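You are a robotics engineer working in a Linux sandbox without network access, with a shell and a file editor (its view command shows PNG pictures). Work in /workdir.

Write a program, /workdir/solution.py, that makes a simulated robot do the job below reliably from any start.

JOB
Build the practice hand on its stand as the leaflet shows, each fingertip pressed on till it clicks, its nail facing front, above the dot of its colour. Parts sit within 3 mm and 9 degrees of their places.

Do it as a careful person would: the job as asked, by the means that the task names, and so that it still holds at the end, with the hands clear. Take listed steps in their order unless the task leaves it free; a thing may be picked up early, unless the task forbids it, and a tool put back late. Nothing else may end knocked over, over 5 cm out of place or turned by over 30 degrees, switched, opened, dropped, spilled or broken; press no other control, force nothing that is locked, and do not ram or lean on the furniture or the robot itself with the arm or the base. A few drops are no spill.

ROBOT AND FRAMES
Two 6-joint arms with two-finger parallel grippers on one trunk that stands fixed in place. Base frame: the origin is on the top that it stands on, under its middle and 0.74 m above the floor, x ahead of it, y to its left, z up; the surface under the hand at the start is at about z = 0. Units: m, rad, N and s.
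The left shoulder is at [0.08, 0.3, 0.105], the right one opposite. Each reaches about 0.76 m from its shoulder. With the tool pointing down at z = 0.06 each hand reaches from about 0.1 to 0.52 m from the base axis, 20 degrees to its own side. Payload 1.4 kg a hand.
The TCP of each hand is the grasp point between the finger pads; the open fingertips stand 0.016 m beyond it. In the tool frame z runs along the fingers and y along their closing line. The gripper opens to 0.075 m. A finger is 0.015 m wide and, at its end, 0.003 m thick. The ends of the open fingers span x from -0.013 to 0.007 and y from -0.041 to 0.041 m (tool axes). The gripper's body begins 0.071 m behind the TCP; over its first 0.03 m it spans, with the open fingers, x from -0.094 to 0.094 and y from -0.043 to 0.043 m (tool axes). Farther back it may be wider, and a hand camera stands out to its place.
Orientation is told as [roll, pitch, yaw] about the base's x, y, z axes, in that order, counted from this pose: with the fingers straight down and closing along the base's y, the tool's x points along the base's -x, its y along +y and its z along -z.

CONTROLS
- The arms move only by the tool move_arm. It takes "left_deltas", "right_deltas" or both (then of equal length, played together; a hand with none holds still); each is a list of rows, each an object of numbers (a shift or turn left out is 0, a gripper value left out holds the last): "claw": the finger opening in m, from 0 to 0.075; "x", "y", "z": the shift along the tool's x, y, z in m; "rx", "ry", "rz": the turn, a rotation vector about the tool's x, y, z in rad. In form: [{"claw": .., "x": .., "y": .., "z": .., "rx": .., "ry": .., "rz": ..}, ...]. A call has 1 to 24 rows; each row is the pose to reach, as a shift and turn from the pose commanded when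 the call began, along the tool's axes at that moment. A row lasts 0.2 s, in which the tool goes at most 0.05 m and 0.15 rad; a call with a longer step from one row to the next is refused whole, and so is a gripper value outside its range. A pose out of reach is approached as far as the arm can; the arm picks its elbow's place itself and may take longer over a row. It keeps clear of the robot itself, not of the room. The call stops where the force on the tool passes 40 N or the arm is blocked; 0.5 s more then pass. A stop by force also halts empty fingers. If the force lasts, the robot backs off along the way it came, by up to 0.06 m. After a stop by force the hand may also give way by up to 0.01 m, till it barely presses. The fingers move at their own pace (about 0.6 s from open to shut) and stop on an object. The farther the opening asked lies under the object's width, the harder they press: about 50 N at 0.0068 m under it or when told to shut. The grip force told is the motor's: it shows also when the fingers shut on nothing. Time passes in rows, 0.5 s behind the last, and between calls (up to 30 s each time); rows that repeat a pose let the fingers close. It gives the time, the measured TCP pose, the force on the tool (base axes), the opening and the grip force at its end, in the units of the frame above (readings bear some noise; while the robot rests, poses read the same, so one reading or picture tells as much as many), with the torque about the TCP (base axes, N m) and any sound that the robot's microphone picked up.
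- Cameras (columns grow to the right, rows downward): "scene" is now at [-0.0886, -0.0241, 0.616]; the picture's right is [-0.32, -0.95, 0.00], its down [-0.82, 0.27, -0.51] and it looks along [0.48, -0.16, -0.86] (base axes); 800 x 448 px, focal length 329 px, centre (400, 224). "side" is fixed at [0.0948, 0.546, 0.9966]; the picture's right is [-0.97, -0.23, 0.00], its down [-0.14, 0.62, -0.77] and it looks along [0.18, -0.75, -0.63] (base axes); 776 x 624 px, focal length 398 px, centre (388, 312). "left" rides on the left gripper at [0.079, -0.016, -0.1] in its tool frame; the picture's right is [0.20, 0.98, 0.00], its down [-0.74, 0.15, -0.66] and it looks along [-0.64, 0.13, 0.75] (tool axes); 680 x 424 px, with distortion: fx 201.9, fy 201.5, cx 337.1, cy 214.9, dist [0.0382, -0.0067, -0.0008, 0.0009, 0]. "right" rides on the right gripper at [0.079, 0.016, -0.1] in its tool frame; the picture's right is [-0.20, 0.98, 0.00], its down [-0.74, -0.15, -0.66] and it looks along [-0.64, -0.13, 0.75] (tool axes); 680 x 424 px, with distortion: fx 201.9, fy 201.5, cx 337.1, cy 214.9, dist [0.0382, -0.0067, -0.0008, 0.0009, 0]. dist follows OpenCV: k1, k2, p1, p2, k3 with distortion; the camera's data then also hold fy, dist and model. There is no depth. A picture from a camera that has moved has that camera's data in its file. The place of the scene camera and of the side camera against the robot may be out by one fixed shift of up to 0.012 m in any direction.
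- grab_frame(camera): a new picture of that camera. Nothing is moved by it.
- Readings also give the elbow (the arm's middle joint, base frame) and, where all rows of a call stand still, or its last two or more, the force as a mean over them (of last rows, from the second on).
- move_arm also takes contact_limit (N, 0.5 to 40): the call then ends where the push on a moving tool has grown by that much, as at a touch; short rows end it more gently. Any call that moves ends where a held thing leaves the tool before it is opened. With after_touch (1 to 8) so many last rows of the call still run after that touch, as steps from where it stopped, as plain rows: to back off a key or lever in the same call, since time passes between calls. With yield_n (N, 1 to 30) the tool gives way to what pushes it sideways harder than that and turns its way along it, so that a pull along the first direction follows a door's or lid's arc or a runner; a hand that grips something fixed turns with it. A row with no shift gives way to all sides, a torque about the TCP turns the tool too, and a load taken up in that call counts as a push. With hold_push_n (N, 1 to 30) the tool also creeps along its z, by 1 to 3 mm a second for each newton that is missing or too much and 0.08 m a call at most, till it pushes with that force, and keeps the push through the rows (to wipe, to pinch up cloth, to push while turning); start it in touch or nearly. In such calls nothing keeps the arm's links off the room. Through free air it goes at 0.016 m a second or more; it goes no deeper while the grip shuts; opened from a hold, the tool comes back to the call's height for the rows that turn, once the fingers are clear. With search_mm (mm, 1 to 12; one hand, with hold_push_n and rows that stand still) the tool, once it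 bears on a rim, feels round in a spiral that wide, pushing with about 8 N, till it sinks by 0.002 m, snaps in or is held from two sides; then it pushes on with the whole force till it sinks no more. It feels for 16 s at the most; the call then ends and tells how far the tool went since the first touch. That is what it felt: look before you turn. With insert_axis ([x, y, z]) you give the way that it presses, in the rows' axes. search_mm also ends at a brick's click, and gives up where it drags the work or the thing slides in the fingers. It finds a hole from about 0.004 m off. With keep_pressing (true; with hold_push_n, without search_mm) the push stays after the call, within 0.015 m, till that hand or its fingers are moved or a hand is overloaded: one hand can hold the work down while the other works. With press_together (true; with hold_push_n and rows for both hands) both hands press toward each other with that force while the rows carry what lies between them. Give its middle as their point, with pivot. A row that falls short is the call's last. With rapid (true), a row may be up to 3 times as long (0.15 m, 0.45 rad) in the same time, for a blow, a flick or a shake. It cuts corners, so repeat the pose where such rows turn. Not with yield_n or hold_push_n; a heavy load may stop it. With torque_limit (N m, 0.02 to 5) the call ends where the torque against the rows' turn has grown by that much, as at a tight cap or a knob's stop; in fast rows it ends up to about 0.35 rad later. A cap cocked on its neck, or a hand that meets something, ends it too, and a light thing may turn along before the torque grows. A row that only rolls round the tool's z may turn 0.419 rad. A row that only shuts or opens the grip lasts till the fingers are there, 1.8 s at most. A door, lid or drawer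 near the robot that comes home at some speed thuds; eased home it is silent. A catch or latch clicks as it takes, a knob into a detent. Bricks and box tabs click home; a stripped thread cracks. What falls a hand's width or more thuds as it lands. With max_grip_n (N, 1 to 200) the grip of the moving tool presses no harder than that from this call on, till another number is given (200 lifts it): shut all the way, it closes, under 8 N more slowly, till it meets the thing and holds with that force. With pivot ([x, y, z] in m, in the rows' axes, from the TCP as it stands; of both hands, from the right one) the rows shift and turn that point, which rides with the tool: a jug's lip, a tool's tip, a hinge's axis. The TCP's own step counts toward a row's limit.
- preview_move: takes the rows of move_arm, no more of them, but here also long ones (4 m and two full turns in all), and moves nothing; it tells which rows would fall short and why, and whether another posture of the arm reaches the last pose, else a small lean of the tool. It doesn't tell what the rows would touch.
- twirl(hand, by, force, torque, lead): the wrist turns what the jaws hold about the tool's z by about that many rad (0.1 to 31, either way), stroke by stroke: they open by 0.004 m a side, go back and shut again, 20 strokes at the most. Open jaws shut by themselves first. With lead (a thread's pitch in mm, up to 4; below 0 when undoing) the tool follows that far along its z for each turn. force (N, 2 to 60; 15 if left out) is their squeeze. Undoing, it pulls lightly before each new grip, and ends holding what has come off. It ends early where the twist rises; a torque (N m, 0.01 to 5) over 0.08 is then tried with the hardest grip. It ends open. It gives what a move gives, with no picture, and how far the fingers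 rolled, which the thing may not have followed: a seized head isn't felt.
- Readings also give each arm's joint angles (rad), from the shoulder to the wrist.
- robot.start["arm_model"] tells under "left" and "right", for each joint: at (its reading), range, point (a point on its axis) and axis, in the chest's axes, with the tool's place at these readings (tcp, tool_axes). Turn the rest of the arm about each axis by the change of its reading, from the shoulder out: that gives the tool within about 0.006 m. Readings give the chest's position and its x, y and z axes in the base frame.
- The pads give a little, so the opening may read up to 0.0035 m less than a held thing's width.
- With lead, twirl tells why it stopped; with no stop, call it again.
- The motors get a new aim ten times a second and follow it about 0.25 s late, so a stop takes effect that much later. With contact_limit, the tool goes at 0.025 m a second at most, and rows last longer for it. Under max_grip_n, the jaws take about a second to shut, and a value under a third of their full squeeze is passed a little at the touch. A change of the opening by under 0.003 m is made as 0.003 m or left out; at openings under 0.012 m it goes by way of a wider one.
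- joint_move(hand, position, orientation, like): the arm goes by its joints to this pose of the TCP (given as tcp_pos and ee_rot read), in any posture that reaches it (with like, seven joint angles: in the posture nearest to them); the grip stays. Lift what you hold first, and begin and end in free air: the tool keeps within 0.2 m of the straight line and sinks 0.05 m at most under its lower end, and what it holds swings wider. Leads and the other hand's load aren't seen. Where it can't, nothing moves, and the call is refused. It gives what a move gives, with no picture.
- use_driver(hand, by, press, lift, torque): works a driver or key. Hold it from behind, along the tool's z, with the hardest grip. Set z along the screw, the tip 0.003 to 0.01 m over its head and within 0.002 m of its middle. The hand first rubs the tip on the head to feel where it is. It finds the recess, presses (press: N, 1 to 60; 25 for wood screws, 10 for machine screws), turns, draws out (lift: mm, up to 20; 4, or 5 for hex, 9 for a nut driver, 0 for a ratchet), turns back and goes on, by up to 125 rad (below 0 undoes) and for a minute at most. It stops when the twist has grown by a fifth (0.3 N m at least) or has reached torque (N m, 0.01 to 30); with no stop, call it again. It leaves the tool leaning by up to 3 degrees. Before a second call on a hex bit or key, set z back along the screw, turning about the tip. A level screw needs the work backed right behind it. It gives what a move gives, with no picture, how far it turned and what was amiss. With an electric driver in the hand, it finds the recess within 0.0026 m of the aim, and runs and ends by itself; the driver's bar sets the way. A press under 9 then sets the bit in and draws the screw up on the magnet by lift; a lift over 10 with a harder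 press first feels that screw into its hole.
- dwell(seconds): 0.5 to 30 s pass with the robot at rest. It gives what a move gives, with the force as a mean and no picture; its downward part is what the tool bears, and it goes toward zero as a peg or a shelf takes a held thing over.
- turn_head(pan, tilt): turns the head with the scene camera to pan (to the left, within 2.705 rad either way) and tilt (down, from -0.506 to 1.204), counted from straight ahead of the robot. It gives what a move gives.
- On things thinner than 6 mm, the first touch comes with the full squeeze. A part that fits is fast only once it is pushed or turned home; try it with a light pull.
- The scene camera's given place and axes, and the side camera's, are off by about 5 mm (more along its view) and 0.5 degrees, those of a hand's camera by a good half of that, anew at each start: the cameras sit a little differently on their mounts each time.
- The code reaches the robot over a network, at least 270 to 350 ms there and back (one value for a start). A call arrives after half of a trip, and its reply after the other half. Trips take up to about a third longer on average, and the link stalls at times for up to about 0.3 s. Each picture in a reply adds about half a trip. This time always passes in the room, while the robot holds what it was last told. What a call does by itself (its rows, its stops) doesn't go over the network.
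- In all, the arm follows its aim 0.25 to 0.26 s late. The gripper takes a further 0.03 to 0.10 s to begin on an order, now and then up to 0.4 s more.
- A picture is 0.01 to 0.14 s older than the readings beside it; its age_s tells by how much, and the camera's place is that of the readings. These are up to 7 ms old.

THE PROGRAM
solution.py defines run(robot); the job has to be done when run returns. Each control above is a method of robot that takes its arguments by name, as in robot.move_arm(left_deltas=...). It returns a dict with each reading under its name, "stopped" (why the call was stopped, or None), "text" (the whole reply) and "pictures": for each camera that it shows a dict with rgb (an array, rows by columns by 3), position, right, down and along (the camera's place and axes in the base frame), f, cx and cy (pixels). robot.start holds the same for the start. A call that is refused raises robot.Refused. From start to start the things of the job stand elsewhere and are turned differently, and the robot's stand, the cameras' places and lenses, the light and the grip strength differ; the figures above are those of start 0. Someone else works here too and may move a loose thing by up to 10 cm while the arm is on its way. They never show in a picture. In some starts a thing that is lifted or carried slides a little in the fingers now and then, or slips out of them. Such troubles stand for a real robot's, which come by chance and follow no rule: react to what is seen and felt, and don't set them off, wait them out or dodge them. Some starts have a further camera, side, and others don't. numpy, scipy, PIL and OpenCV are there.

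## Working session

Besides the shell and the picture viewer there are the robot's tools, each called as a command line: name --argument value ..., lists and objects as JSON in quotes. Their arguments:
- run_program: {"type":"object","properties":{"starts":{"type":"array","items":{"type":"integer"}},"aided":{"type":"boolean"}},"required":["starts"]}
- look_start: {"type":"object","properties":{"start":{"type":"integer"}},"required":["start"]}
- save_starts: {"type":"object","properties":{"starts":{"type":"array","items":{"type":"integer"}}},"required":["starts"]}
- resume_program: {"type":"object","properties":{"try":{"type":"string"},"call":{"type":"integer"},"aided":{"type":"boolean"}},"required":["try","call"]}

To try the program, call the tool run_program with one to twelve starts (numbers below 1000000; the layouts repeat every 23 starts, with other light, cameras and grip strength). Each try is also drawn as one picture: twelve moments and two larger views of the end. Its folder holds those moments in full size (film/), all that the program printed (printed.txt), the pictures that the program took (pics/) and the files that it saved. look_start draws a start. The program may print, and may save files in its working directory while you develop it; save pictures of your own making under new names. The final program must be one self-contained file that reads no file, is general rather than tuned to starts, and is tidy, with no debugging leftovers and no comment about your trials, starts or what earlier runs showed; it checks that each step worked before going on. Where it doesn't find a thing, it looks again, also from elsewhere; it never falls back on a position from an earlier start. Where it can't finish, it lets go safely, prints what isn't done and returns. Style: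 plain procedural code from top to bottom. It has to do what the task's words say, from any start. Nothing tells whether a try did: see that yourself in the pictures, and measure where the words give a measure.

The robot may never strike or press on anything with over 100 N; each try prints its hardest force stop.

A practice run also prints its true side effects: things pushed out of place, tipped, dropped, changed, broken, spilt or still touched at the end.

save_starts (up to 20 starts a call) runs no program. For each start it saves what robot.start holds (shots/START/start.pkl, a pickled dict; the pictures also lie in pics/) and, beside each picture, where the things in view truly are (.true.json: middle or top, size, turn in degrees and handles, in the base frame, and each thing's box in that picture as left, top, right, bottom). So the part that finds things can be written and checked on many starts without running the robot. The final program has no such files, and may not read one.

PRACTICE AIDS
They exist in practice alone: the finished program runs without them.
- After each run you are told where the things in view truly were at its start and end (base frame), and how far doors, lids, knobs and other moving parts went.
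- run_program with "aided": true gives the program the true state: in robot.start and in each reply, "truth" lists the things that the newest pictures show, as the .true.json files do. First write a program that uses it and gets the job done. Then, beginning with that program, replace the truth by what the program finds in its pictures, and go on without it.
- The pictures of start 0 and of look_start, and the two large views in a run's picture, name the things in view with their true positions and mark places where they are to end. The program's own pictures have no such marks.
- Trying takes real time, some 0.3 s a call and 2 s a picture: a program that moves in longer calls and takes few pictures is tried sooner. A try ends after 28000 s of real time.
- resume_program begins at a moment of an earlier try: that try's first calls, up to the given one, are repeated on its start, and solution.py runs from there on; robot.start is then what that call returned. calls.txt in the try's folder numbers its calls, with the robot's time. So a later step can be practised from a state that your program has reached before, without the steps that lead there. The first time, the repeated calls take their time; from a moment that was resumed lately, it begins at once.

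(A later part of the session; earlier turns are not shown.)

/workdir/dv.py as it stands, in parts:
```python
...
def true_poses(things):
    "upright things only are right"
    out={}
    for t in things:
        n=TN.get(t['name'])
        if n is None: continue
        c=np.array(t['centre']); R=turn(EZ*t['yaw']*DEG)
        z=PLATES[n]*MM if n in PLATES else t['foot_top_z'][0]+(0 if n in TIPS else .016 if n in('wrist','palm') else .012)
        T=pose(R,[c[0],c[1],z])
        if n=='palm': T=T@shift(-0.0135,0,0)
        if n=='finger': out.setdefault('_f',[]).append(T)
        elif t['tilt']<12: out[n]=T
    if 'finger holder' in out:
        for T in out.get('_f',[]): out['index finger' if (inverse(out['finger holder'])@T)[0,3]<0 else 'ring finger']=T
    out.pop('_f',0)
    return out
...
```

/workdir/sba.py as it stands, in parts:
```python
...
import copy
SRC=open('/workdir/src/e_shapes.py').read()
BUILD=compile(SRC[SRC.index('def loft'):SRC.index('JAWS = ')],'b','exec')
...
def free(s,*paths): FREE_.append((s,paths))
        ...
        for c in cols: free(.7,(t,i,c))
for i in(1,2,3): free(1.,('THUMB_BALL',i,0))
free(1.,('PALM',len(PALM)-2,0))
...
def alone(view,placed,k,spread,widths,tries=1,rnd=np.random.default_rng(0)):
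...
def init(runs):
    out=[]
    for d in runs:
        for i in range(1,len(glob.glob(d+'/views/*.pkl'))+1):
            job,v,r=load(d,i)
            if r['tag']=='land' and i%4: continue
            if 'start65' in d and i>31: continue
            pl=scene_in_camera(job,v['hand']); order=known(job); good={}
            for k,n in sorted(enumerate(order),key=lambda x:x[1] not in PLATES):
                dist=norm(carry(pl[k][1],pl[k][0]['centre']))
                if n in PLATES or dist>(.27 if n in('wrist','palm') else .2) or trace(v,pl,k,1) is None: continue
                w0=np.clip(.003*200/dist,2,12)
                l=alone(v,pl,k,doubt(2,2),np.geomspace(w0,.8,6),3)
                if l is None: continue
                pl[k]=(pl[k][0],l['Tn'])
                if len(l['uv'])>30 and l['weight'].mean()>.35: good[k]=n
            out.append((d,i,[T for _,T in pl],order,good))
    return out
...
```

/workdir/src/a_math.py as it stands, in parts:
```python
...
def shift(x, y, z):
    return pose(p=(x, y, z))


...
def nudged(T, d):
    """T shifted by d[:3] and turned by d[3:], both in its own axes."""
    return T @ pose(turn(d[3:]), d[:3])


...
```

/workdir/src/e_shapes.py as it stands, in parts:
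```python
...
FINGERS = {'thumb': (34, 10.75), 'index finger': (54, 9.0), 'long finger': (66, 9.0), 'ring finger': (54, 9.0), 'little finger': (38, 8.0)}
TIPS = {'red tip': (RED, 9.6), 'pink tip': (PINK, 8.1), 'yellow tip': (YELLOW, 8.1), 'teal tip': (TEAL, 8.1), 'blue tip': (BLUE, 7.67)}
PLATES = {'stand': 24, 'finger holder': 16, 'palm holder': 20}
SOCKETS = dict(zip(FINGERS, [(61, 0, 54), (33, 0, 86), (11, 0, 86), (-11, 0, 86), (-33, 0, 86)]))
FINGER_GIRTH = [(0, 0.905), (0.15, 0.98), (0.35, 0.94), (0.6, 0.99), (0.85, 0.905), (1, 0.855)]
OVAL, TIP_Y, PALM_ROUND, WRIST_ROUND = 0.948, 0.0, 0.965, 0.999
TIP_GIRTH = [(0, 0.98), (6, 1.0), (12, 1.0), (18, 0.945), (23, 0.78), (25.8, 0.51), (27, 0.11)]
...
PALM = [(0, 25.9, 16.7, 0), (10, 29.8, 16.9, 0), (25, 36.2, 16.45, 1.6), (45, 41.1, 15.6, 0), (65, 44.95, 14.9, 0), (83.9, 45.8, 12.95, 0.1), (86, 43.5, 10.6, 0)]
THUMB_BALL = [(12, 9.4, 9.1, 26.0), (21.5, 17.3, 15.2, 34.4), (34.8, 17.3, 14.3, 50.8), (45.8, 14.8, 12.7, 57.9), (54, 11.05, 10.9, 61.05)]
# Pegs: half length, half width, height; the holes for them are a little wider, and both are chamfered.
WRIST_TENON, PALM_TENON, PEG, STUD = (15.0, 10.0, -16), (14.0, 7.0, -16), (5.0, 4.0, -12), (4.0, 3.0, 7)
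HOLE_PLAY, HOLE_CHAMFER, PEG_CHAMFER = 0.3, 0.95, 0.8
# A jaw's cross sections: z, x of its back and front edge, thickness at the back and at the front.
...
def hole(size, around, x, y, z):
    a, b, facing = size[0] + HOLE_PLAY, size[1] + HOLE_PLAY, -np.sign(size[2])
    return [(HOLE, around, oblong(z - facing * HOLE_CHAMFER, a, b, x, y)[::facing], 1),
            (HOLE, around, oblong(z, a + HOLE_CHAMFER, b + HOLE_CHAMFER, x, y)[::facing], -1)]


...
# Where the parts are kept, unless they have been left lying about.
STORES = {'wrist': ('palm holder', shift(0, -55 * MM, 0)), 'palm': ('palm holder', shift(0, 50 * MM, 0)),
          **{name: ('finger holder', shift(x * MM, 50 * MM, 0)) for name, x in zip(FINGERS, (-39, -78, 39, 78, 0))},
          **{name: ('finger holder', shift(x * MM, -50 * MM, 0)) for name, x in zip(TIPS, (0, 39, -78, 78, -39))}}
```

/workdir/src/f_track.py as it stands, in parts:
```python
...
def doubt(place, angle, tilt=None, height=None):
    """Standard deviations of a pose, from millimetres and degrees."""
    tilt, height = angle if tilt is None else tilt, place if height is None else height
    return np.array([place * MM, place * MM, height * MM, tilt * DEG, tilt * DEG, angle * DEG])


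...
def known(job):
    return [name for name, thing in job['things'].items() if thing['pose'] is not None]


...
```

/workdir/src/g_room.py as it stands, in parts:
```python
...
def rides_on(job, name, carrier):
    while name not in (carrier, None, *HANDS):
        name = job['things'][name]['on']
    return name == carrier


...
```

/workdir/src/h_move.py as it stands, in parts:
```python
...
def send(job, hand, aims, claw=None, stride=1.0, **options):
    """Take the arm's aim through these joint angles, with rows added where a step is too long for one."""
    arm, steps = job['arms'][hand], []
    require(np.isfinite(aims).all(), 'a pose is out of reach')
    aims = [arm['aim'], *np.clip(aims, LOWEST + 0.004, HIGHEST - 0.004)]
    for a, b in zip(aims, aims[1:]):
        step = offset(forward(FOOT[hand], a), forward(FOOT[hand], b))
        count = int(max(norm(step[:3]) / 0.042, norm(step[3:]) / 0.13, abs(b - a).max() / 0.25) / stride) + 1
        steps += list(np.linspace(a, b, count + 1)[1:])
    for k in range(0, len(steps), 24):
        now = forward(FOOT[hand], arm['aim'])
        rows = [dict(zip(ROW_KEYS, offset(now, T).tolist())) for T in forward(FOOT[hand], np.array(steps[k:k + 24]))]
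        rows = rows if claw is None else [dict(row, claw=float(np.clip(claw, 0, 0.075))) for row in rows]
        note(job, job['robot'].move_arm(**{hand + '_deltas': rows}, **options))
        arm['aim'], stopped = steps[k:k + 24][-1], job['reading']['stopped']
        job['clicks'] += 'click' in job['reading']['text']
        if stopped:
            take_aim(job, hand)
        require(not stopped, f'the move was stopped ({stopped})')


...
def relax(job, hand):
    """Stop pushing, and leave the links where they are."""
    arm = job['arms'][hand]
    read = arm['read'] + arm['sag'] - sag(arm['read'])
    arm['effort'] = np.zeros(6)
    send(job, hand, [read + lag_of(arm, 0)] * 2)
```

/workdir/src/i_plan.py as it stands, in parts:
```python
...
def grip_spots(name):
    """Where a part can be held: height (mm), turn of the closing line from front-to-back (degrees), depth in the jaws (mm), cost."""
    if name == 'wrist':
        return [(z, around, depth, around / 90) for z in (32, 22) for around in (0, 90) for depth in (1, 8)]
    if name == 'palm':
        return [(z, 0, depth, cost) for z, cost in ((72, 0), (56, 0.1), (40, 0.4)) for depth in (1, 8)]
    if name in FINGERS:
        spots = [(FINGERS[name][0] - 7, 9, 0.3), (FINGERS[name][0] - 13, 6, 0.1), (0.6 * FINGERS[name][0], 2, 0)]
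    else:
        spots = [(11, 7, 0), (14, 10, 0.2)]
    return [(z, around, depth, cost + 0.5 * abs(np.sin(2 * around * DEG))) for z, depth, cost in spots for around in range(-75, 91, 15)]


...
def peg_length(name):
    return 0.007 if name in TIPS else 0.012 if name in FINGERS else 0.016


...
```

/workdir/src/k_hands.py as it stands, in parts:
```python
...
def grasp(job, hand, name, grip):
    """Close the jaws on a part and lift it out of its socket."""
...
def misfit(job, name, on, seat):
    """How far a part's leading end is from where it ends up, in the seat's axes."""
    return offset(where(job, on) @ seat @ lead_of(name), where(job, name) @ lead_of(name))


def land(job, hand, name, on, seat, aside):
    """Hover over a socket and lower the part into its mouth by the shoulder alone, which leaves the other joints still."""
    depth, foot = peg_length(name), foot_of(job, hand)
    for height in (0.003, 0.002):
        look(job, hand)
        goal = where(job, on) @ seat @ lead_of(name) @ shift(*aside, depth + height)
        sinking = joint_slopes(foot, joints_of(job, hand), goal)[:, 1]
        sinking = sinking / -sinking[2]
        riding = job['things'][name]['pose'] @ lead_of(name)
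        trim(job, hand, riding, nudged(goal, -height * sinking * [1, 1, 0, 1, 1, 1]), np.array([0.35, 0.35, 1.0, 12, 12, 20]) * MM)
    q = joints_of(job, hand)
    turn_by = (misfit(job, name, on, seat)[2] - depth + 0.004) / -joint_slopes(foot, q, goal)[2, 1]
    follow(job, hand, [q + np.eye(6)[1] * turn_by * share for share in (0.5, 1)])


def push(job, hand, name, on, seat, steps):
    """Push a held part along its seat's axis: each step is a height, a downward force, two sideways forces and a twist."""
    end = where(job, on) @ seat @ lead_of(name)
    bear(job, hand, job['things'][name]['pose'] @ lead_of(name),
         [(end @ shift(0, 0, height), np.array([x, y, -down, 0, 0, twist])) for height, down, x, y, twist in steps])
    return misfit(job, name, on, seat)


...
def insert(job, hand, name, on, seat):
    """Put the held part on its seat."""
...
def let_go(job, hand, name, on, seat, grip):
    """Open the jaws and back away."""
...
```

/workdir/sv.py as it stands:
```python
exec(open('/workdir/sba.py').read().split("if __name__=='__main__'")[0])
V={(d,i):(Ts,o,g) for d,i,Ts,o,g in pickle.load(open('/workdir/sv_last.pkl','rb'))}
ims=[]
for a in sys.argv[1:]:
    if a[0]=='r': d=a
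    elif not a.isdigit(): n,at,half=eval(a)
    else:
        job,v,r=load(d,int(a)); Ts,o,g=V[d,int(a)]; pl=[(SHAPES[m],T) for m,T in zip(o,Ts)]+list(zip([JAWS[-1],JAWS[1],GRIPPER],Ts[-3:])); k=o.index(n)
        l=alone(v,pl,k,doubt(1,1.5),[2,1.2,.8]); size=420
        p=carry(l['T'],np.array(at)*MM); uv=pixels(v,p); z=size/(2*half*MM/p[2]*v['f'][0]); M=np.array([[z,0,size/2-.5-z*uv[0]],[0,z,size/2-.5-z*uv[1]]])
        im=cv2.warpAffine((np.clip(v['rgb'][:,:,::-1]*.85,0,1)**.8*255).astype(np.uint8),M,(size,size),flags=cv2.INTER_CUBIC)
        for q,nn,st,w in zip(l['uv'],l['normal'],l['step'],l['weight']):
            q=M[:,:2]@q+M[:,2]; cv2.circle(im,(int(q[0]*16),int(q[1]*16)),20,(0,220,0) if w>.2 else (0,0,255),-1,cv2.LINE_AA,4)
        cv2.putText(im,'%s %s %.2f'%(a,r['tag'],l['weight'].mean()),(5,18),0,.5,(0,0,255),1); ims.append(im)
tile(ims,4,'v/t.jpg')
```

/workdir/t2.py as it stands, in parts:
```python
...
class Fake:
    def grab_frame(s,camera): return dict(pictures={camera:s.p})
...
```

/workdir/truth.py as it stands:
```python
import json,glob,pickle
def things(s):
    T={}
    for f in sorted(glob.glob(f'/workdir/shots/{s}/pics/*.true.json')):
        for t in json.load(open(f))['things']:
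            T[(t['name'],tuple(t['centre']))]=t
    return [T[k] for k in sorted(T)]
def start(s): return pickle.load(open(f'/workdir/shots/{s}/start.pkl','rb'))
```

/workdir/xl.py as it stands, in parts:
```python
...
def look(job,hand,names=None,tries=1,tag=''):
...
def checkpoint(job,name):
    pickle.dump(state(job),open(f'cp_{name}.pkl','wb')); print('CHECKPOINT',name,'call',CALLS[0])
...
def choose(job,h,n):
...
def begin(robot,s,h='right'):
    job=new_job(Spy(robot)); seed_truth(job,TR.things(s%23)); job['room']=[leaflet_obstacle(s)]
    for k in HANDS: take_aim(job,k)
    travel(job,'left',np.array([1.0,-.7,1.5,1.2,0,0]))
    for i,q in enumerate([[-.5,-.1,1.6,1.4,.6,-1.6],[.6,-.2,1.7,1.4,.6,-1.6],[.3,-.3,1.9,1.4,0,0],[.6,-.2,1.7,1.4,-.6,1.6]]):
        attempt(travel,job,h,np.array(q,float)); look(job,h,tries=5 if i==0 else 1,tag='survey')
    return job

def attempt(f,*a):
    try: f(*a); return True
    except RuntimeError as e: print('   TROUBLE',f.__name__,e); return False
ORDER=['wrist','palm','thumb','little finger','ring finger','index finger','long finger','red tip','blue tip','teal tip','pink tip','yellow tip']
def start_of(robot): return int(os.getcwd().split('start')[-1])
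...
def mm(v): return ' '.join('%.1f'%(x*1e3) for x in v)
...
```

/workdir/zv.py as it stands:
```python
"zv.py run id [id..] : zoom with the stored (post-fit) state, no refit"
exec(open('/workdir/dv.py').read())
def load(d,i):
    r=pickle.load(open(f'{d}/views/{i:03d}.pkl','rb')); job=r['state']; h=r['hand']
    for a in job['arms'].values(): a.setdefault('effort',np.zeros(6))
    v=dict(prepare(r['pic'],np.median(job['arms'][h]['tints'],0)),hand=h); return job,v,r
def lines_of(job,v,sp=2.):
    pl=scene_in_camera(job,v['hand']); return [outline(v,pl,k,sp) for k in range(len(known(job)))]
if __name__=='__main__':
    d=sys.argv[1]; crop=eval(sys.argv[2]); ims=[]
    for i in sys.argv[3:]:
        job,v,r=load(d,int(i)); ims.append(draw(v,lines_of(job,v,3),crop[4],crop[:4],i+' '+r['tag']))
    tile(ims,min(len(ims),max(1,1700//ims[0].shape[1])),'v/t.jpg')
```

View /workdir/v/t.jpg

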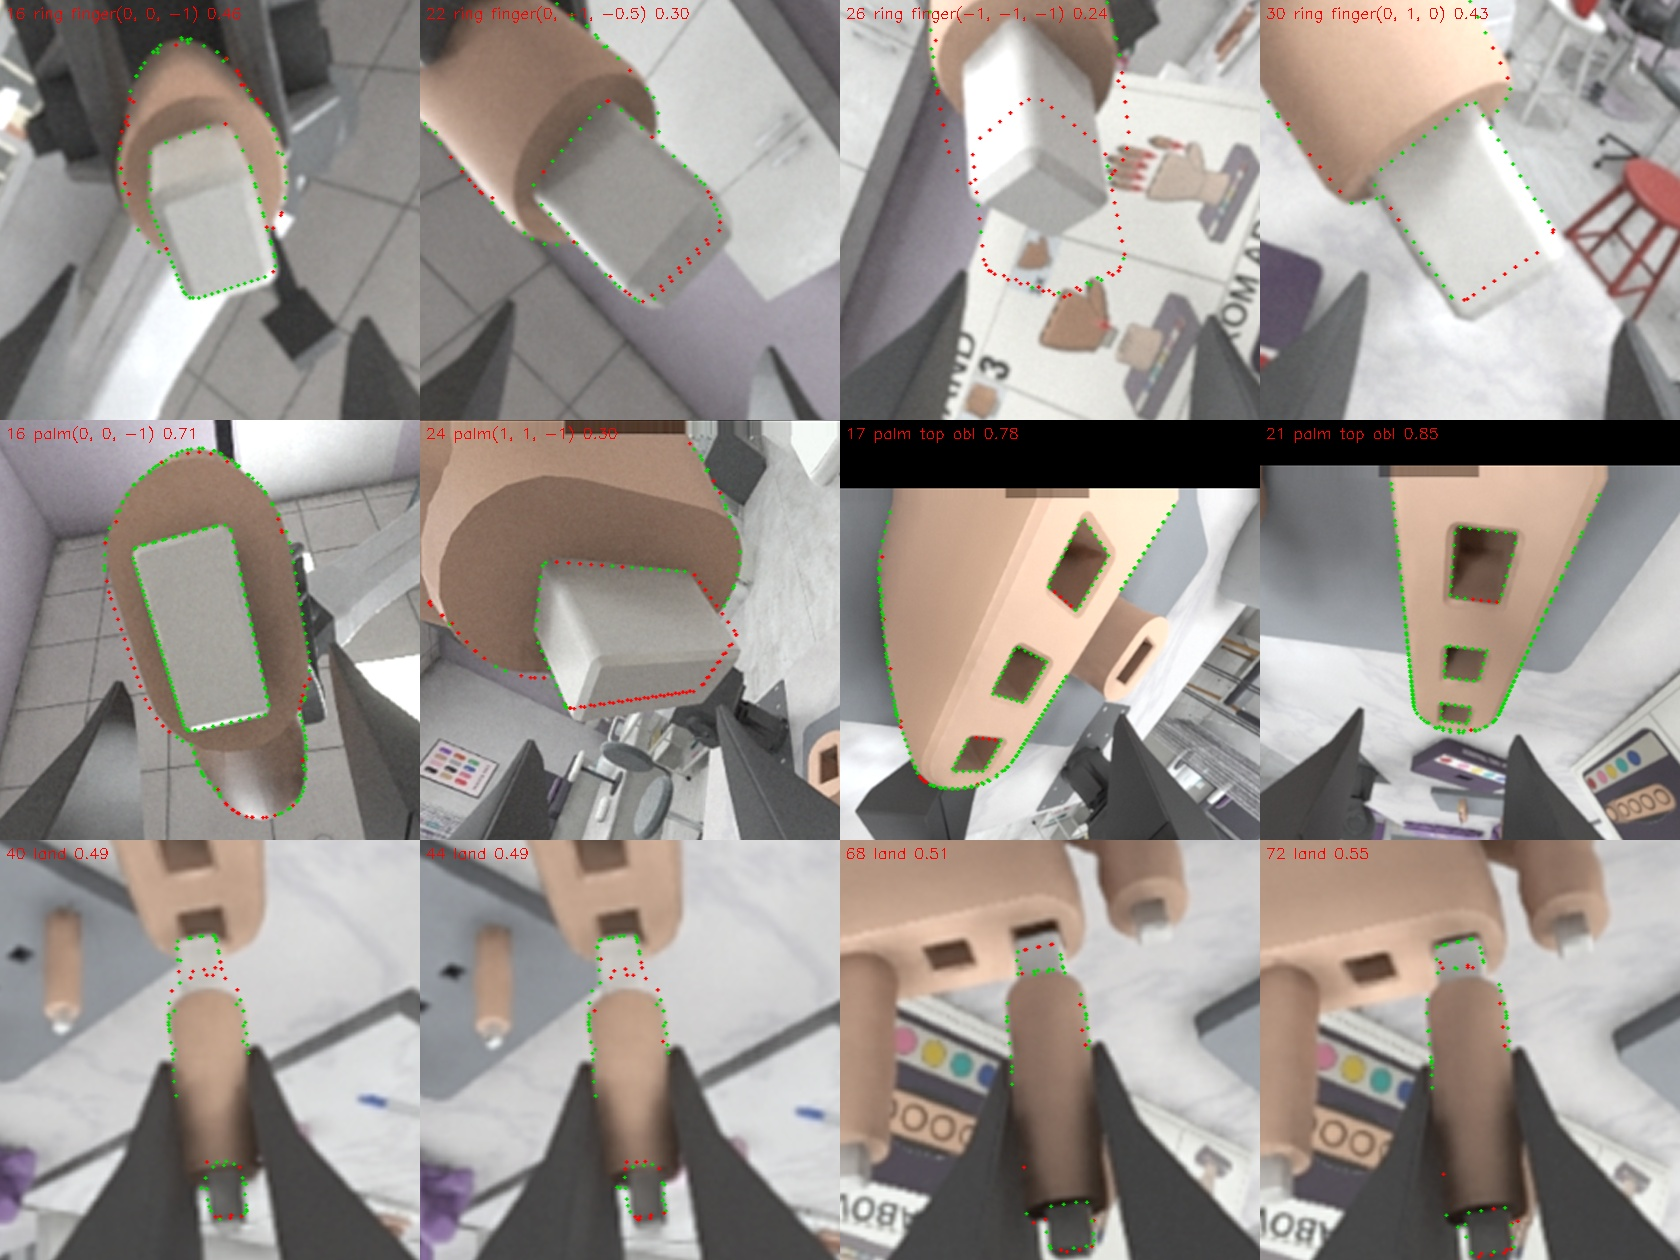

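```bash
cd /workdir && cat > solution.py <<'EOF'
def run(robot):
    T={}
    for c in('scene','right','left'):
        for t in robot.grab_frame(camera=c).get('truth',[]): T[t['name'],tuple(t['centre'])]=t
    for t in T.values():
        if 'foot_top_z' in t: print(t['name'],t['centre'],t['size'],t['yaw'],t['tilt'],t['foot_top_z'],{k:v for k,v in t.items() if k not in('name','centre','size','yaw','tilt','foot_top_z','box')})
EOF
```

```text
(no output)
```

resume_program --try "018_start19" --call 535 --aided true

```text
start 19: the program ran to its end; ended at 994 s after 3 calls; force stops 0; side effects: none; picture: runs/021_start19/film.png
truly, at the start (base frame, m): hand stand middle [0.269, -0.214, 0.012], turned 143.0 degrees; practice little finger middle [0.355, -0.475, 0.033], turned -90.0 degrees; wrist piece middle [0.178, 0.144, 0.033], turned -98.0 degrees; palm piece middle [0.282, 0.128, 0.055], turned -98.0 degrees; practice finger middle [0.355, -0.397, 0.041], turned -90.0 degrees; practice long finger middle [0.355, -0.514, 0.047], turned -90.0 degrees; practice finger middle [0.355, -0.553, 0.041], turned -90.0 degrees; practice thumb middle [0.441, -0.42, 0.027], turned 160.0 degrees; blue fingertip middle [0.255, -0.436, 0.034], turned -90.0 degrees; yellow fingertip middle [0.255, -0.397, 0.034], turned -90.0 degrees; pink fingertip middle [0.255, -0.514, 0.034], turned -90.0 degrees; red fingertip middle [0.255, -0.475, 0.034], turned -90.0 degrees; finger holder middle [0.305, -0.475, 0.012], turned -90.0 degrees; palm holder middle [0.233, 0.136, 0.01], turned -98.0 degrees; practice hand leaflet middle [0.513, 0.013, 0.133], turned -93.0 degrees; purple t-shirt middle [0.449, -0.806, 0.046], its own corners (two of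 the hem, then the upper outer ends) [[0.547, -0.849, 0.002], [0.515, -0.83, 0.002], [0.545, -0.767, 0.031], [0.544, -0.78, 0.004]], the middle of its top edge [0.39, -0.785, 0.079], 12% lying open
truly, at the end (base frame, m): hand stand middle [0.269, -0.214, 0.012], turned 143.0 degrees; practice little finger middle [0.291, -0.24, 0.163], turned -36.0 degrees; wrist piece middle [0.264, -0.22, 0.037], turned 143.0 degrees; palm piece middle [0.254, -0.213, 0.097], turned 144.0 degrees; practice finger middle [0.238, -0.201, 0.171], turned -37.0 degrees; practice long finger middle [0.255, -0.214, 0.177], turned -36.0 degrees; practice finger middle [0.273, -0.227, 0.171], turned -37.0 degrees; practice thumb middle [0.215, -0.185, 0.129], turned 144.0 degrees; blue fingertip middle [0.29, -0.241, 0.2], turned -35.0 degrees; teal fingertip middle [0.255, -0.553, 0.034], turned -90.0 degrees; yellow fingertip middle [0.254, -0.214, 0.229], turned -29.0 degrees; pink fingertip middle [0.237, -0.201, 0.216], turned -28.0 degrees; red fingertip middle [0.255, -0.475, 0.034], turned -90.0 degrees; finger holder middle [0.305, -0.475, 0.012], turned -90.0 degrees; practice hand leaflet middle [0.513, 0.013, 0.133], turned -93.0 degrees; palm holder middle [0.233, 0.136, 0.01], turned -98.0 degrees
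hand stand [0.269, -0.214, 0.012] [0.15, 0.11, 0.024] 143.0 0 [0.0, 0.024] {}
practice little finger [0.291, -0.24, 0.163] [0.016, 0.015, 0.057] -36.0 0 [0.134, 0.191] {}
wrist piece [0.264, -0.22, 0.037] [0.06, 0.041, 0.058] 143.0 0 [0.008, 0.066] {}
palm piece [0.254, -0.213, 0.097] [0.116, 0.034, 0.102] 144.0 0 [0.046, 0.148] {}
practice finger [0.238, -0.201, 0.171] [0.018, 0.017, 0.073] -37.0 0 [0.134, 0.207] {}
practice long finger [0.255, -0.214, 0.177] [0.018, 0.017, 0.085] -36.0 0 [0.134, 0.219] {}
practice finger [0.273, -0.227, 0.171] [0.018, 0.017, 0.073] -37.0 0 [0.134, 0.207] {}
practice thumb [0.215, -0.185, 0.129] [0.021, 0.02, 0.053] 144.0 0 [0.102, 0.155] {}
blue fingertip [0.29, -0.241, 0.2] [0.015, 0.015, 0.036] -35.0 0 [0.182, 0.219] {}
teal fingertip [0.255, -0.553, 0.034] [0.016, 0.016, 0.036] -90.0 0 [0.016, 0.053] {}
yellow fingertip [0.254, -0.214, 0.229] [0.016, 0.016, 0.036] -29.0 4 [0.21, 0.248] {}
pink fingertip [0.237, -0.201, 0.216] [0.016, 0.016, 0.036] -28.0 0 [0.198, 0.235] {}
red fingertip [0.255, -0.475, 0.034] [0.019, 0.019, 0.036] -90.0 0 [0.016, 0.053] {}
finger holder [0.305, -0.475, 0.012] [0.2, 0.24, 0.023] -90.0 0 [0.0, 0.023] {}
practice hand leaflet [0.513, 0.013, 0.133] [0.42, 0.193, 0.265] -93.0 0 [0.0, 0.265] {}
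palm holder [0.233, 0.136, 0.01] [0.2, 0.24, 0.02] -98.0 0 [0.0, 0.02] {}
```

```bash
cd /workdir && python3 - <<'EOF'
p='src/e_shapes.py'; s=open(p).read()
import re
def line(name,new):
    global s
    s,n=re.subn(r'^'+name+r' = .*$',name+' = '+new,s,count=1,flags=re.M); assert n,name
line('FINGERS',"{'thumb': (30, 10.75), 'index finger': (50, 9.0), 'long finger': (62, 9.0), 'ring finger': (50, 9.0), 'little finger': (34, 8.0)}")
line('FINGER_GIRTH',"[(0, 0.92), (0.12, 0.98), (0.35, 0.94), (0.6, 0.99), (0.85, 0.92), (1, 0.87)]")
line('PALM',"[(0, 26.9, 16.7, 0), (7, 30.0, 16.9, 0), (21, 36.2, 16.45, 1.6), (41, 41.1, 15.6, 0), (61, 44.95, 14.9, 0), (79.9, 45.8, 12.95, 0.1), (82, 43.5, 10.6, 0)]")
line('THUMB_BALL',"[(8, 9.4, 9.1, 26.0), (17.5, 17.3, 15.2, 34.4), (30.8, 17.3, 14.3, 50.8), (41.8, 14.8, 12.7, 57.9), (50, 11.05, 10.9, 61.05)]")
s=s.replace("(61, 0, 54), (33, 0, 86), (11, 0, 86), (-11, 0, 86), (-33, 0, 86)","(61, 0, 50), (33, 0, 82), (11, 0, 82), (-11, 0, 82), (-33, 0, 82)")
s=s.replace("(15.0, 10.0, -16), (14.0, 7.0, -16), (5.0, 4.0, -12), (4.0, 3.0, 7)","(15.0, 10.0, -16), (14.0, 7.0, -20), (5.0, 4.0, -14), (4.0, 3.0, 9)")
s=s.replace("'palm': ('palm holder', shift(0, 50 * MM, 0))","'palm': ('palm holder', shift(0, 50 * MM, 4 * MM))")
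s=s.replace("shift(x * MM, 50 * MM, 0)) for name, x in zip(FINGERS, (-39, -78, 39, 78, 0))","shift(x * MM, 50 * MM, 2 * MM)) for name, x in zip(FINGERS, (-39, 78, 39, -78, 0))")
open(p,'w').write(s)
p='dv.py'; s=open(p).read()
s=s.replace("(0 if n in TIPS else .016 if n in('wrist','palm') else .012)","(0 if n in TIPS else .016 if n=='wrist' else .02 if n=='palm' else .014)").replace("[0,3]<0 else 'ring finger'","[0,3]>0 else 'ring finger'")
open(p,'w').write(s)
p='sba.py'; s=open(p).read()
s=s.replace("order=known(job); good={}","order=known(job); good={}\n            for k,n in enumerate(order):\n                if n in FINGERS or n=='palm': pl[k]=(pl[k][0],pl[k][1]@shift(0,0,.002 if n in FINGERS else .004 if job['things'][n]['on']!='wrist' else .002))")
s=s.replace("for i in(1,2,3): free(1.,('THUMB_BALL',i,0))","for i in(0,1,2,3): free(1.5,('THUMB_BALL',i,0))\nfor i in(1,2,3,4): free(2.,('PALM',i,0)); free(2.,('WRIST',i,0)); free(.05,('FINGER_GIRTH',i,0))\nfree(1.,('WRIST',0,0),('WRIST',0,0)); free(.5,('PEG',2)); free(.5,('STUD',2)); free(.5,('PALM_TENON',2))")
s=s.replace("free(1.,('WRIST',0,0),('WRIST',0,0))","free(1.,('WRIST',0,0))")
s=s.replace("l=alone(v,pl,k,doubt(2,2),np.geomspace(w0,.8,6),3)","l=alone(v,pl,k,doubt(2.5,2),np.geomspace(w0,.8,6),5)")
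open(p,'w').write(s)
EOF
export OMP_NUM_THREADS=1 OPENBLAS_NUM_THREADS=1
python3 sba.py init sv1.pkl runs/018_start19 runs/019_start19 runs/020_start42 2>&1 | tail -5 &
python3 sba.py init sv2.pkl runs/018_start2 runs/020_start19 runs/020_start65 2>&1 | tail -5; wait; python3 sba.py 6 sv1.pkl sv2.pkl | tail -22
```

```text
Traceback (most recent call last):
  File "/workdir/sba.py", line 84, in <module>
    SH=build(tab); base=build(tab,True); D={n:[] for n in SH}
  File "/workdir/sba.py", line 40, in build
    exec(BUILD,g); return g['SHAPES']
    ~~~~^^^^^^^^^
  File "b", line 69, in <module>
    if n in PLATES or dist>(.27 if n in('wrist','palm') else .2) or trace(v,pl,k,1) is None: continue
       ^^^^^^^^^^^^^
  File "b", line 41, in wrist_shape
    def alone(view,placed,k,spread,widths,tries=1,rnd=np.random.default_rng(0)):
    
  File "b", line 17, in hole
    for i in range(len(NAIL)):
    
TypeError: slice indices must be integers or None or have an __index__ method
```

```bash
cd /workdir && sed -i 's/size\[1\] + HOLE_PLAY, -np.sign(size\[2\])/size[1] + HOLE_PLAY, 1 if size[2] < 0 else -1/' src/e_shapes.py; export OMP_NUM_THREADS=1 OPENBLAS_NUM_THREADS=1; python3 sba.py 6 sv1.pkl sv2.pkl | tail -22
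```

```text
4 bias [ 0.058 -0.003 -0.024] wris 59 0.83 0.32; palm 106 0.74 0.42; thum 37 0.64 0.41; inde 57 0.69 0.37; long 50 0.69 0.37; ring 41 0.58 0.40; litt 44 0.61 0.39; yell 51 0.71 0.36; blue 42 0.66 0.33; red  52 0.67 0.34; pink 36 0.72 0.36; teal 2 0.74 0.33;
5 bias [ 0.049 -0.007 -0.017] wris 59 0.83 0.32; palm 106 0.75 0.41; thum 37 0.64 0.41; inde 57 0.68 0.38; long 50 0.69 0.36; ring 41 0.59 0.39; litt 44 0.61 0.38; yell 51 0.71 0.35; blue 42 0.66 0.34; red  52 0.68 0.34; pink 36 0.72 0.36; teal 2 0.75 0.31;
FINGERS = {'thumb': (30.0, 10.74), 'index finger': (50.0, 9.0), 'long finger': (62.0, 9.0), 'ring finger': (50.0, 9.0), 'little finger': (34.0, 7.98)}
TIPS = {'red tip': (5.0, 9.6), 'pink tip': (6.0, 8.1), 'yellow tip': (7.0, 8.1), 'teal tip': (8.0, 8.1), 'blue tip': (9.0, 7.66)}
SOCKETS = {'thumb': (60.89, 0.0, 50.13), 'index finger': (33.0, 0.0, 82.0), 'long finger': (11.0, 0.0, 82.0), 'ring finger': (-11.0, 0.0, 82.0), 'little finger': (-33.0, 0.0, 82.0)}
FINGER_GIRTH = [(0.0, 0.939), (0.095, 0.971), (0.325, 0.94), (0.578, 0.982), (0.856, 0.895), (1.0, 0.859)]
TIP_GIRTH = [(0.0, 0.975), (6.0, 0.992), (12.0, 0.99), (18.0, 0.932), (23.0, 0.762), (25.48, 0.52), (26.81, 0.106)]
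NAIL = [(8.98, 3.01, -7.96, 0.527), (11.0, 5.92, -7.81, 1.9), (18.0, 7.02, -7.76, 3.03), (26.0, 6.64, -7.34, 2.66), (32.0, 4.9, -7.03, 1.27), (35.0, 2.46, -6.76, 0.188), (35.86, 0.782, -6.82, 0.181)]
WRIST = [(0.138, 28.82, 19.66), (1.6, 29.86, 20.43), (10.61, 29.15, 19.77), (22.18, 27.78, 18.85), (32.72, 27.6, 17.82), (42.0, 27.88, 16.97)]
PALM = [(0.0, 27.55, 16.89, -0.004), (5.67, 29.58, 16.71, 0.159), (19.22, 35.52, 16.42, 1.62), (40.42, 41.07, 15.62, 0.021), (61.66, 45.07, 14.87, -0.05), (79.8, 45.9, 12.91, 0.175), (82.0, 43.3, 10.67, 0.023)]
THUMB_BALL = [(7.97, 9.37, 9.51, 25.97), (17.33, 17.05, 14.89, 33.93), (31.96, 17.77, 14.0, 51.16), (42.25, 14.82, 12.59, 57.82), (50.0, 11.11, 10.89, 60.91)]
WRIST_TENON = (14.92, 9.88, -16.0)
PALM_TENON = (13.85, 6.93, -19.79)
PEG = (5.18, 4.01, -14.01)
STUD = (3.83, 2.89, 8.8)
HOLE_PLAY = 0.323
HOLE_CHAMFER = 0.987
PEG_CHAMFER = 0.584
OVAL = 0.947
TIP_Y = -0.059
PALM_ROUND = 0.984
WRIST_ROUND = 1.005
```

```bash
cd /workdir && python3 - <<'EOF'
p='src/e_shapes.py'; s=open(p).read()
import re
def line(name,new):
    global s
    s,n=re.subn(r'^'+name+r' = .*$',name+' = '+new,s,count=1,flags=re.M); assert n,name
line('FINGER_GIRTH',"[(0, 0.94), (0.1, 0.975), (0.33, 0.942), (0.58, 0.985), (0.85, 0.9), (1, 0.862)]")
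line('TIP_GIRTH',"[(0, 0.978), (6, 0.995), (12, 0.993), (18, 0.935), (23, 0.765), (25.5, 0.52), (26.9, 0.11)]")
line('NAIL',"[(9, 3.0, -7.9, 0.55), (11, 5.95, -7.75, 1.9), (18, 7.05, -7.7, 3.05), (26, 6.65, -7.3, 2.65), (32, 4.95, -7.0, 1.25), (35, 2.5, -6.7, 0.2), (36, 0.8, -6.8, 0.2)]")
line('WRIST',"[(0, 28.8, 19.65), (1.5, 29.9, 20.45), (10.6, 29.15, 19.8), (22.2, 27.8, 18.85), (32.7, 27.6, 17.8), (42, 27.9, 17.0)]")
line('PALM',"[(0, 27.6, 16.9, 0), (5.7, 29.6, 16.75, 0.1), (19.2, 35.5, 16.4, 1.6), (40.4, 41.05, 15.6, 0), (61.7, 45.05, 14.9, 0), (79.8, 45.9, 12.9, 0.1), (82, 43.3, 10.7, 0)]")
line('THUMB_BALL',"[(8, 9.4, 9.4, 26.0), (17.3, 17.05, 14.9, 33.9), (32, 17.8, 14.0, 51.2), (42.2, 14.8, 12.6, 57.8), (50, 11.1, 10.9, 61.0)]")
s=s.replace("(15.0, 10.0, -16), (14.0, 7.0, -20), (5.0, 4.0, -14), (4.0, 3.0, 9)","(14.95, 9.95, -16), (13.9, 6.95, -20), (5.15, 4.0, -14), (3.85, 2.9, 9)")
s=s.replace("0.3, 0.95, 0.8","0.33, 1.0, 0.7").replace("0.948, 0.0, 0.965, 0.999","0.947, 0.0, 0.985, 0.999")
open(p,'w').write(s)
p='src/i_plan.py'; s=open(p).read()
s=s.replace("return 0.007 if name in TIPS else 0.012 if name in FINGERS else 0.016","return abs((STUD if name in TIPS else PEG if name in FINGERS else PALM_TENON if name == 'palm' else WRIST_TENON)[2]) * MM")
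s=s.replace("((72, 0), (56, 0.1), (40, 0.4))","((68, 0), (52, 0.1), (36, 0.4))")
open(p,'w').write(s)
EOF
export OMP_NUM_THREADS=1 OPENBLAS_NUM_THREADS=1; python3 sv.py runs/020_start42 "'ring finger',(0,0,-6),18" 22 26 runs/020_start65 "'palm',(0,0,-6),36" 22 24 runs/018_start19 "'little finger',(0,0,12),40" 40 44  "'index finger',(0,0,16),45" 68 72
```

```text
(no output)
```

View /workdir/v/t.jpg

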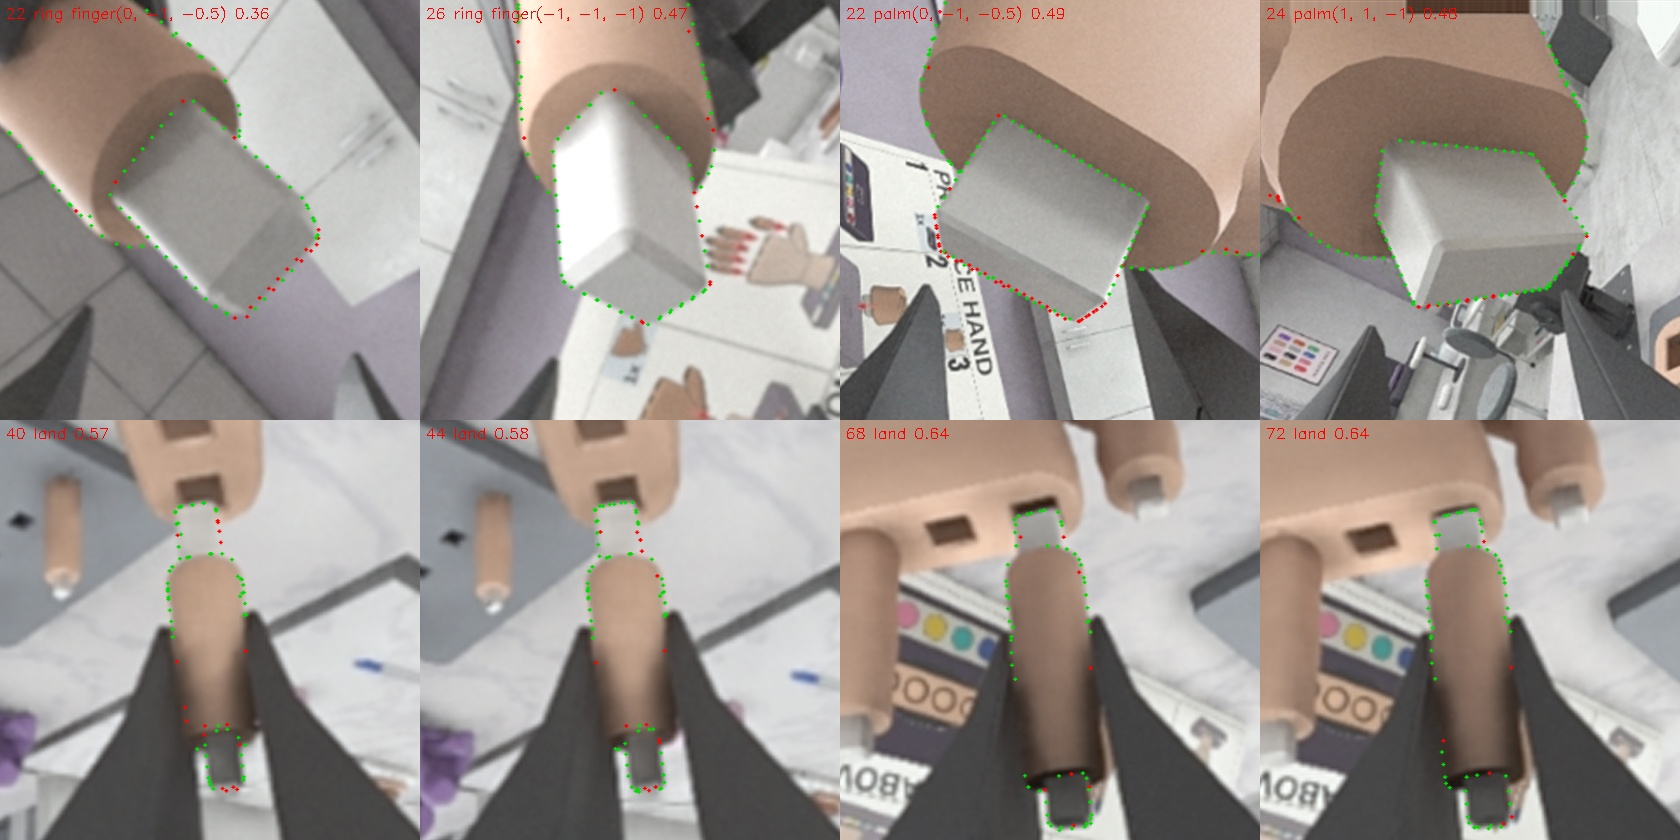

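```bash
cd /workdir && python3 - <<'EOF'
def sub(path,a,b,count=1):
    s=open(path).read(); assert a in s,(path,a); open(path,'w').write(s.replace(a,b,count))
sub('src/k_hands.py',"nudged(goal, -height * sinking * [1, 1, 0, 1, 1, 1])","nudged(goal, -(height + 0.001) * sinking * [1, 1, 0, 1, 1, 1])")
sub('src/h_move.py',"job['clicks'] += 'click' in job['reading']['text']","job['clicks'] += any(sound in job['reading']['text'] for sound in ('click', 'snap'))")
EOF
cat > solution.py <<'EOF'
exec(open('/workdir/xl.py').read())
def run(robot):
    s=start_of(robot); h='right'; job=begin(robot,s); arm=job['arms'][h]
    for n in ORDER:
        if job['things'][n]['pose'] is None or not rides_on(job,SEATS[n][0],'stand'): print('skip',n); continue
        r=choose(job,h,n)
        if r is None: continue
        c,G,w,S=r; grip=dict(tool=G,width=w,slack=.005,leeway=.002); on=SEATS[n][0]
        grasp(job,h,n,grip); job['cur']=(n,on,S,grip); checkpoint(job,n.split()[0]+'_held')
        if n in TIPS:
            attempt(insert,job,h,n,on,S); k=job['clicks']
            for f in(6,10,14,18,22,26):
                push(job,h,n,on,S,[(misfit(job,n,on,S)[2]-.002,f,0,0,0)]*3)
                if job['clicks']>k: break
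        else: insert(job,h,n,on,S)
        relax(job,h); look(job,h,tag='seated'); print('  SEATED',mm(misfit(job,n,on,S)))
        let_go(job,h,n,on,SEATS[n][1],grip); checkpoint(job,n.split()[0])
    sys.stdout.flush(); print('.'*1500)
EOF
```

```text
(no output)
```

run_program --starts '[2,42]'

```text
start 2: the program ran to its end; ended at 2595 s after 1266 calls; force stops 0; side effects: none; picture: runs/022_start2/film.png
truly, at the start (base frame, m): hand stand middle [0.395, -0.277, 0.012], turned 116.0 degrees; practice little finger middle [0.12, -0.127, 0.033], turned 135.0 degrees; wrist piece middle [0.685, -0.43, 0.033], turned 138.0 degrees; palm piece middle [0.614, -0.507, 0.055], turned 138.0 degrees; practice finger middle [0.175, -0.182, 0.041], turned 135.0 degrees; practice long finger middle [0.093, -0.1, 0.047], turned 135.0 degrees; practice finger middle [0.065, -0.072, 0.041], turned 135.0 degrees; practice thumb middle [0.018, -0.141, 0.027], turned 97.0 degrees; blue fingertip middle [0.219, -0.084, 0.034], turned 135.0 degrees; teal fingertip middle [0.136, -0.001, 0.034], turned 135.0 degrees; yellow fingertip middle [0.246, -0.111, 0.034], turned 135.0 degrees; pink fingertip middle [0.164, -0.029, 0.034], turned 135.0 degrees; red fingertip middle [0.191, -0.056, 0.034], turned 135.0 degrees; practice hand leaflet middle [0.283, -0.591, 0.133], turned 143.0 degrees; palm holder middle [0.648, -0.47, 0.01], turned 138.0 degrees; finger holder middle [0.156, -0.092, 0.012], turned 135.0 degrees
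truly, at the end (base frame, m): hand stand middle [0.395, -0.277, 0.012], turned 116.0 degrees; practice little finger middle [0.403, -0.309, 0.163], turned -64.0 degrees; wrist piece middle [0.388, -0.28, 0.037], turned 116.0 degrees; palm piece middle [0.383, -0.268, 0.097], turned 116.0 degrees; practice finger middle [0.393, -0.29, 0.171], turned 116.0 degrees; practice long finger middle [0.384, -0.269, 0.177], turned -64.0 degrees; practice finger middle [0.374, -0.25, 0.171], turned 117.0 degrees; practice thumb middle [0.362, -0.225, 0.129], turned 116.0 degrees; blue fingertip middle [0.403, -0.309, 0.2], turned 116.0 degrees; yellow fingertip middle [0.384, -0.269, 0.228], turned 112.0 degrees; pink fingertip middle [0.374, -0.25, 0.217], turned 117.0 degrees; red fingertip middle [0.362, -0.225, 0.168], turned 117.0 degrees; practice hand leaflet middle [0.283, -0.591, 0.133], turned 143.0 degrees; finger holder middle [0.156, -0.092, 0.012], turned 135.0 degrees; palm holder middle [0.648, -0.47, 0.01], turned 138.0 degrees
2
   push wiggle 5 : 3.2 -2.3 4.9 -32.6 -8.2 -5.5 F -0 0 0 gap 15.2
   push -0.1 2N : 3.2 -2.2 4.8 -31.8 -8.2 -3.8 F 2 -1 5 gap 15.2
   TROUBLE insert it does not go in
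   push 3.0 6N : 3.5 -2.4 4.9 -30.9 -7.4 -7.7 F 1 0 5 gap 15.2
   push 2.9 10N : 1.9 -2.5 5.1 -29.4 2.4 -9.9 F 0 -0 8 gap 15.2
   push 3.1 14N : 1.0 -0.4 3.6 -18.7 2.8 -11.4 F -1 0 10 gap 15.2
   push 1.6 18N : 1.5 0.4 2.7 -17.5 4.0 -9.1 F 1 -0 18 gap 15.2
   push 0.7 22N : 0.6 0.6 -1.3 -4.6 0.2 -8.3 F 1 1 20 gap 15.2
   ! call 1260 move_arm None ['heard: snap']
   push -3.3 26N : 1.8 0.8 -4.4 -5.6 -0.9 -5.0 F 3 1 26 gap 15.2
  look 207 seated sta 96 palh 95 wri 79 pal 79 thu 72 ind 81 lonf 82 rinf 84 lite 79 redi 41 pint 70 yelw 56 teat 4 blut 58 | 0.0 0.0 0.0 0.7 0.0 -0.8
  SEATED 0.4 1.3 -0.0 -24.1 0.0 -7.1
  look 208 let_go sta 92 palh 98 wri 77 pal 69 thu 78 ind 86 lonf 84 rinf 73 lite 85 redi 40 pint 65 yelw 72 teat 3 blut 53 
  RESULT yellow tip -0.0 0.0 -0.1 -4.1 -4.2 -5.8 call 1266
CHECKPOINT yellow call 1266
............................................................................................................................................................................................................................................................................................................................................................................................................................................................................................................................................................................................................................................................................................................................................................................................................................................................................................................................................................................................................................................................................................................................................................................................................................................................................................................................................................................................................................................................................................................................................................

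start 42: the program ran to its end; ended at 507 s after 293 calls; force stops 0; side effects: none; picture: runs/022_start42/film.png
truly, at the start (base frame, m): hand stand middle [0.269, -0.214, 0.012], turned 143.0 degrees; practice little finger middle [0.355, -0.475, 0.033], turned -90.0 degrees; wrist piece middle [0.178, 0.144, 0.033], turned -98.0 degrees; palm piece middle [0.282, 0.128, 0.055], turned -98.0 degrees; practice finger middle [0.355, -0.397, 0.041], turned -90.0 degrees; practice long finger middle [0.355, -0.514, 0.047], turned -90.0 degrees; practice finger middle [0.355, -0.553, 0.041], turned -90.0 degrees; practice thumb middle [0.441, -0.42, 0.027], turned 160.0 degrees; blue fingertip middle [0.255, -0.436, 0.034], turned -90.0 degrees; teal fingertip middle [0.255, -0.553, 0.034], turned -90.0 degrees; yellow fingertip middle [0.255, -0.397, 0.034], turned -90.0 degrees; pink fingertip middle [0.255, -0.514, 0.034], turned -90.0 degrees; red fingertip middle [0.255, -0.475, 0.034], turned -90.0 degrees; finger holder middle [0.305, -0.475, 0.012], turned -90.0 degrees; palm holder middle [0.233, 0.136, 0.01], turned -98.0 degrees; practice hand leaflet middle [0.513, 0.013, 0.133], turned -93.0 degrees
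truly, at the end (base frame, m): hand stand middle [0.269, -0.214, 0.012], turned 143.0 degrees; practice little finger middle [0.291, -0.239, 0.163], turned -36.0 degrees; wrist piece middle [0.264, -0.22, 0.037], turned 143.0 degrees; palm piece middle [0.253, -0.213, 0.097], turned 145.0 degrees; practice finger middle [0.273, -0.227, 0.171], turned -35.0 degrees; practice long finger middle [0.255, -0.214, 0.177], turned -35.0 degrees; practice finger middle [0.237, -0.202, 0.171], turned -35.0 degrees; practice thumb middle [0.214, -0.185, 0.129], turned 145.0 degrees; blue fingertip middle [0.255, -0.436, 0.034], turned -90.0 degrees; teal fingertip middle [0.255, -0.553, 0.034], turned -90.0 degrees; yellow fingertip middle [0.255, -0.397, 0.034], turned -90.0 degrees; pink fingertip middle [0.255, -0.514, 0.034], turned -90.0 degrees; red fingertip middle [0.255, -0.475, 0.034], turned -90.0 degrees; finger holder middle [0.305, -0.475, 0.012], turned -90.0 degrees; practice hand leaflet middle [0.513, 0.013, 0.133], turned -93.0 degrees; palm holder middle [0.233, 0.136, 0.01], turned -98.0 degrees
0.1
  look 75 land sta 95 finr 93 wri 81 pal 66 thu 69 ind 73 lonf 58 redi 69 pint 72 yelw 80 blut 68 | 0.1 0.0 -0.0 0.6 -1.5 -2.0
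    trim 3 0.1 0.2 0.4 0.1 -2.1 -20.3
  look 76 land sta 93 finr 95 wri 84 pal 69 thu 63 ind 77 lonf 51 redi 74 pint 61 yelw 81 blut 66 | -0.1 -0.1 -0.0 -2.0 1.0 -3.0
    trim 3 -0.4 -0.2 0.2 -10.5 -0.2 -6.1
   land 0.0 0.0 : 0.7 0.7 -5.1 -31.8 5.3 -8.1 F -1 0 -2 gap 15.1
   push 3.9 2N : 0.4 -0.4 0.9 -10.0 -0.8 -8.1 F 3 3 4 gap 15.1
  look 77 seated sta 91 finr 93 wri 85 pal 73 thu 66 ind 74 redi 71 pint 62 yelw 79 blut 67 | 0.0 0.0 -0.1 0.6 -0.3 -0.0
  SEATED 0.7 -0.2 0.7 -12.0 -1.2 -7.6
  look 78 let_go sta 94 finr 93 wri 81 pal 70 thu 68 ind 70 redi 70 pint 66 yelw 76 blut 58 
  RESULT long finger 0.0 -0.0 -0.0 0.4 5.4 1.3 call 293
CHECKPOINT long call 293
grip red tip cost 99.00 z13 t-120 p-75 0.019
grip blue tip cost 99.00 z13 t-120 p-75 0.015
skip teal tip
grip pink tip cost 99.00 z13 t-120 p-75 0.016
grip yellow tip cost 99.00 z13 t-120 p-75 0.016
............................................................................................................................................................................................................................................................................................................................................................................................................................................................................................................................................................................................................................................................................................................................................................................................................................................................................................................................................................................................................................................................................................................................................................................................................................................................................................................................................................................................................................................................................................................................................................
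```

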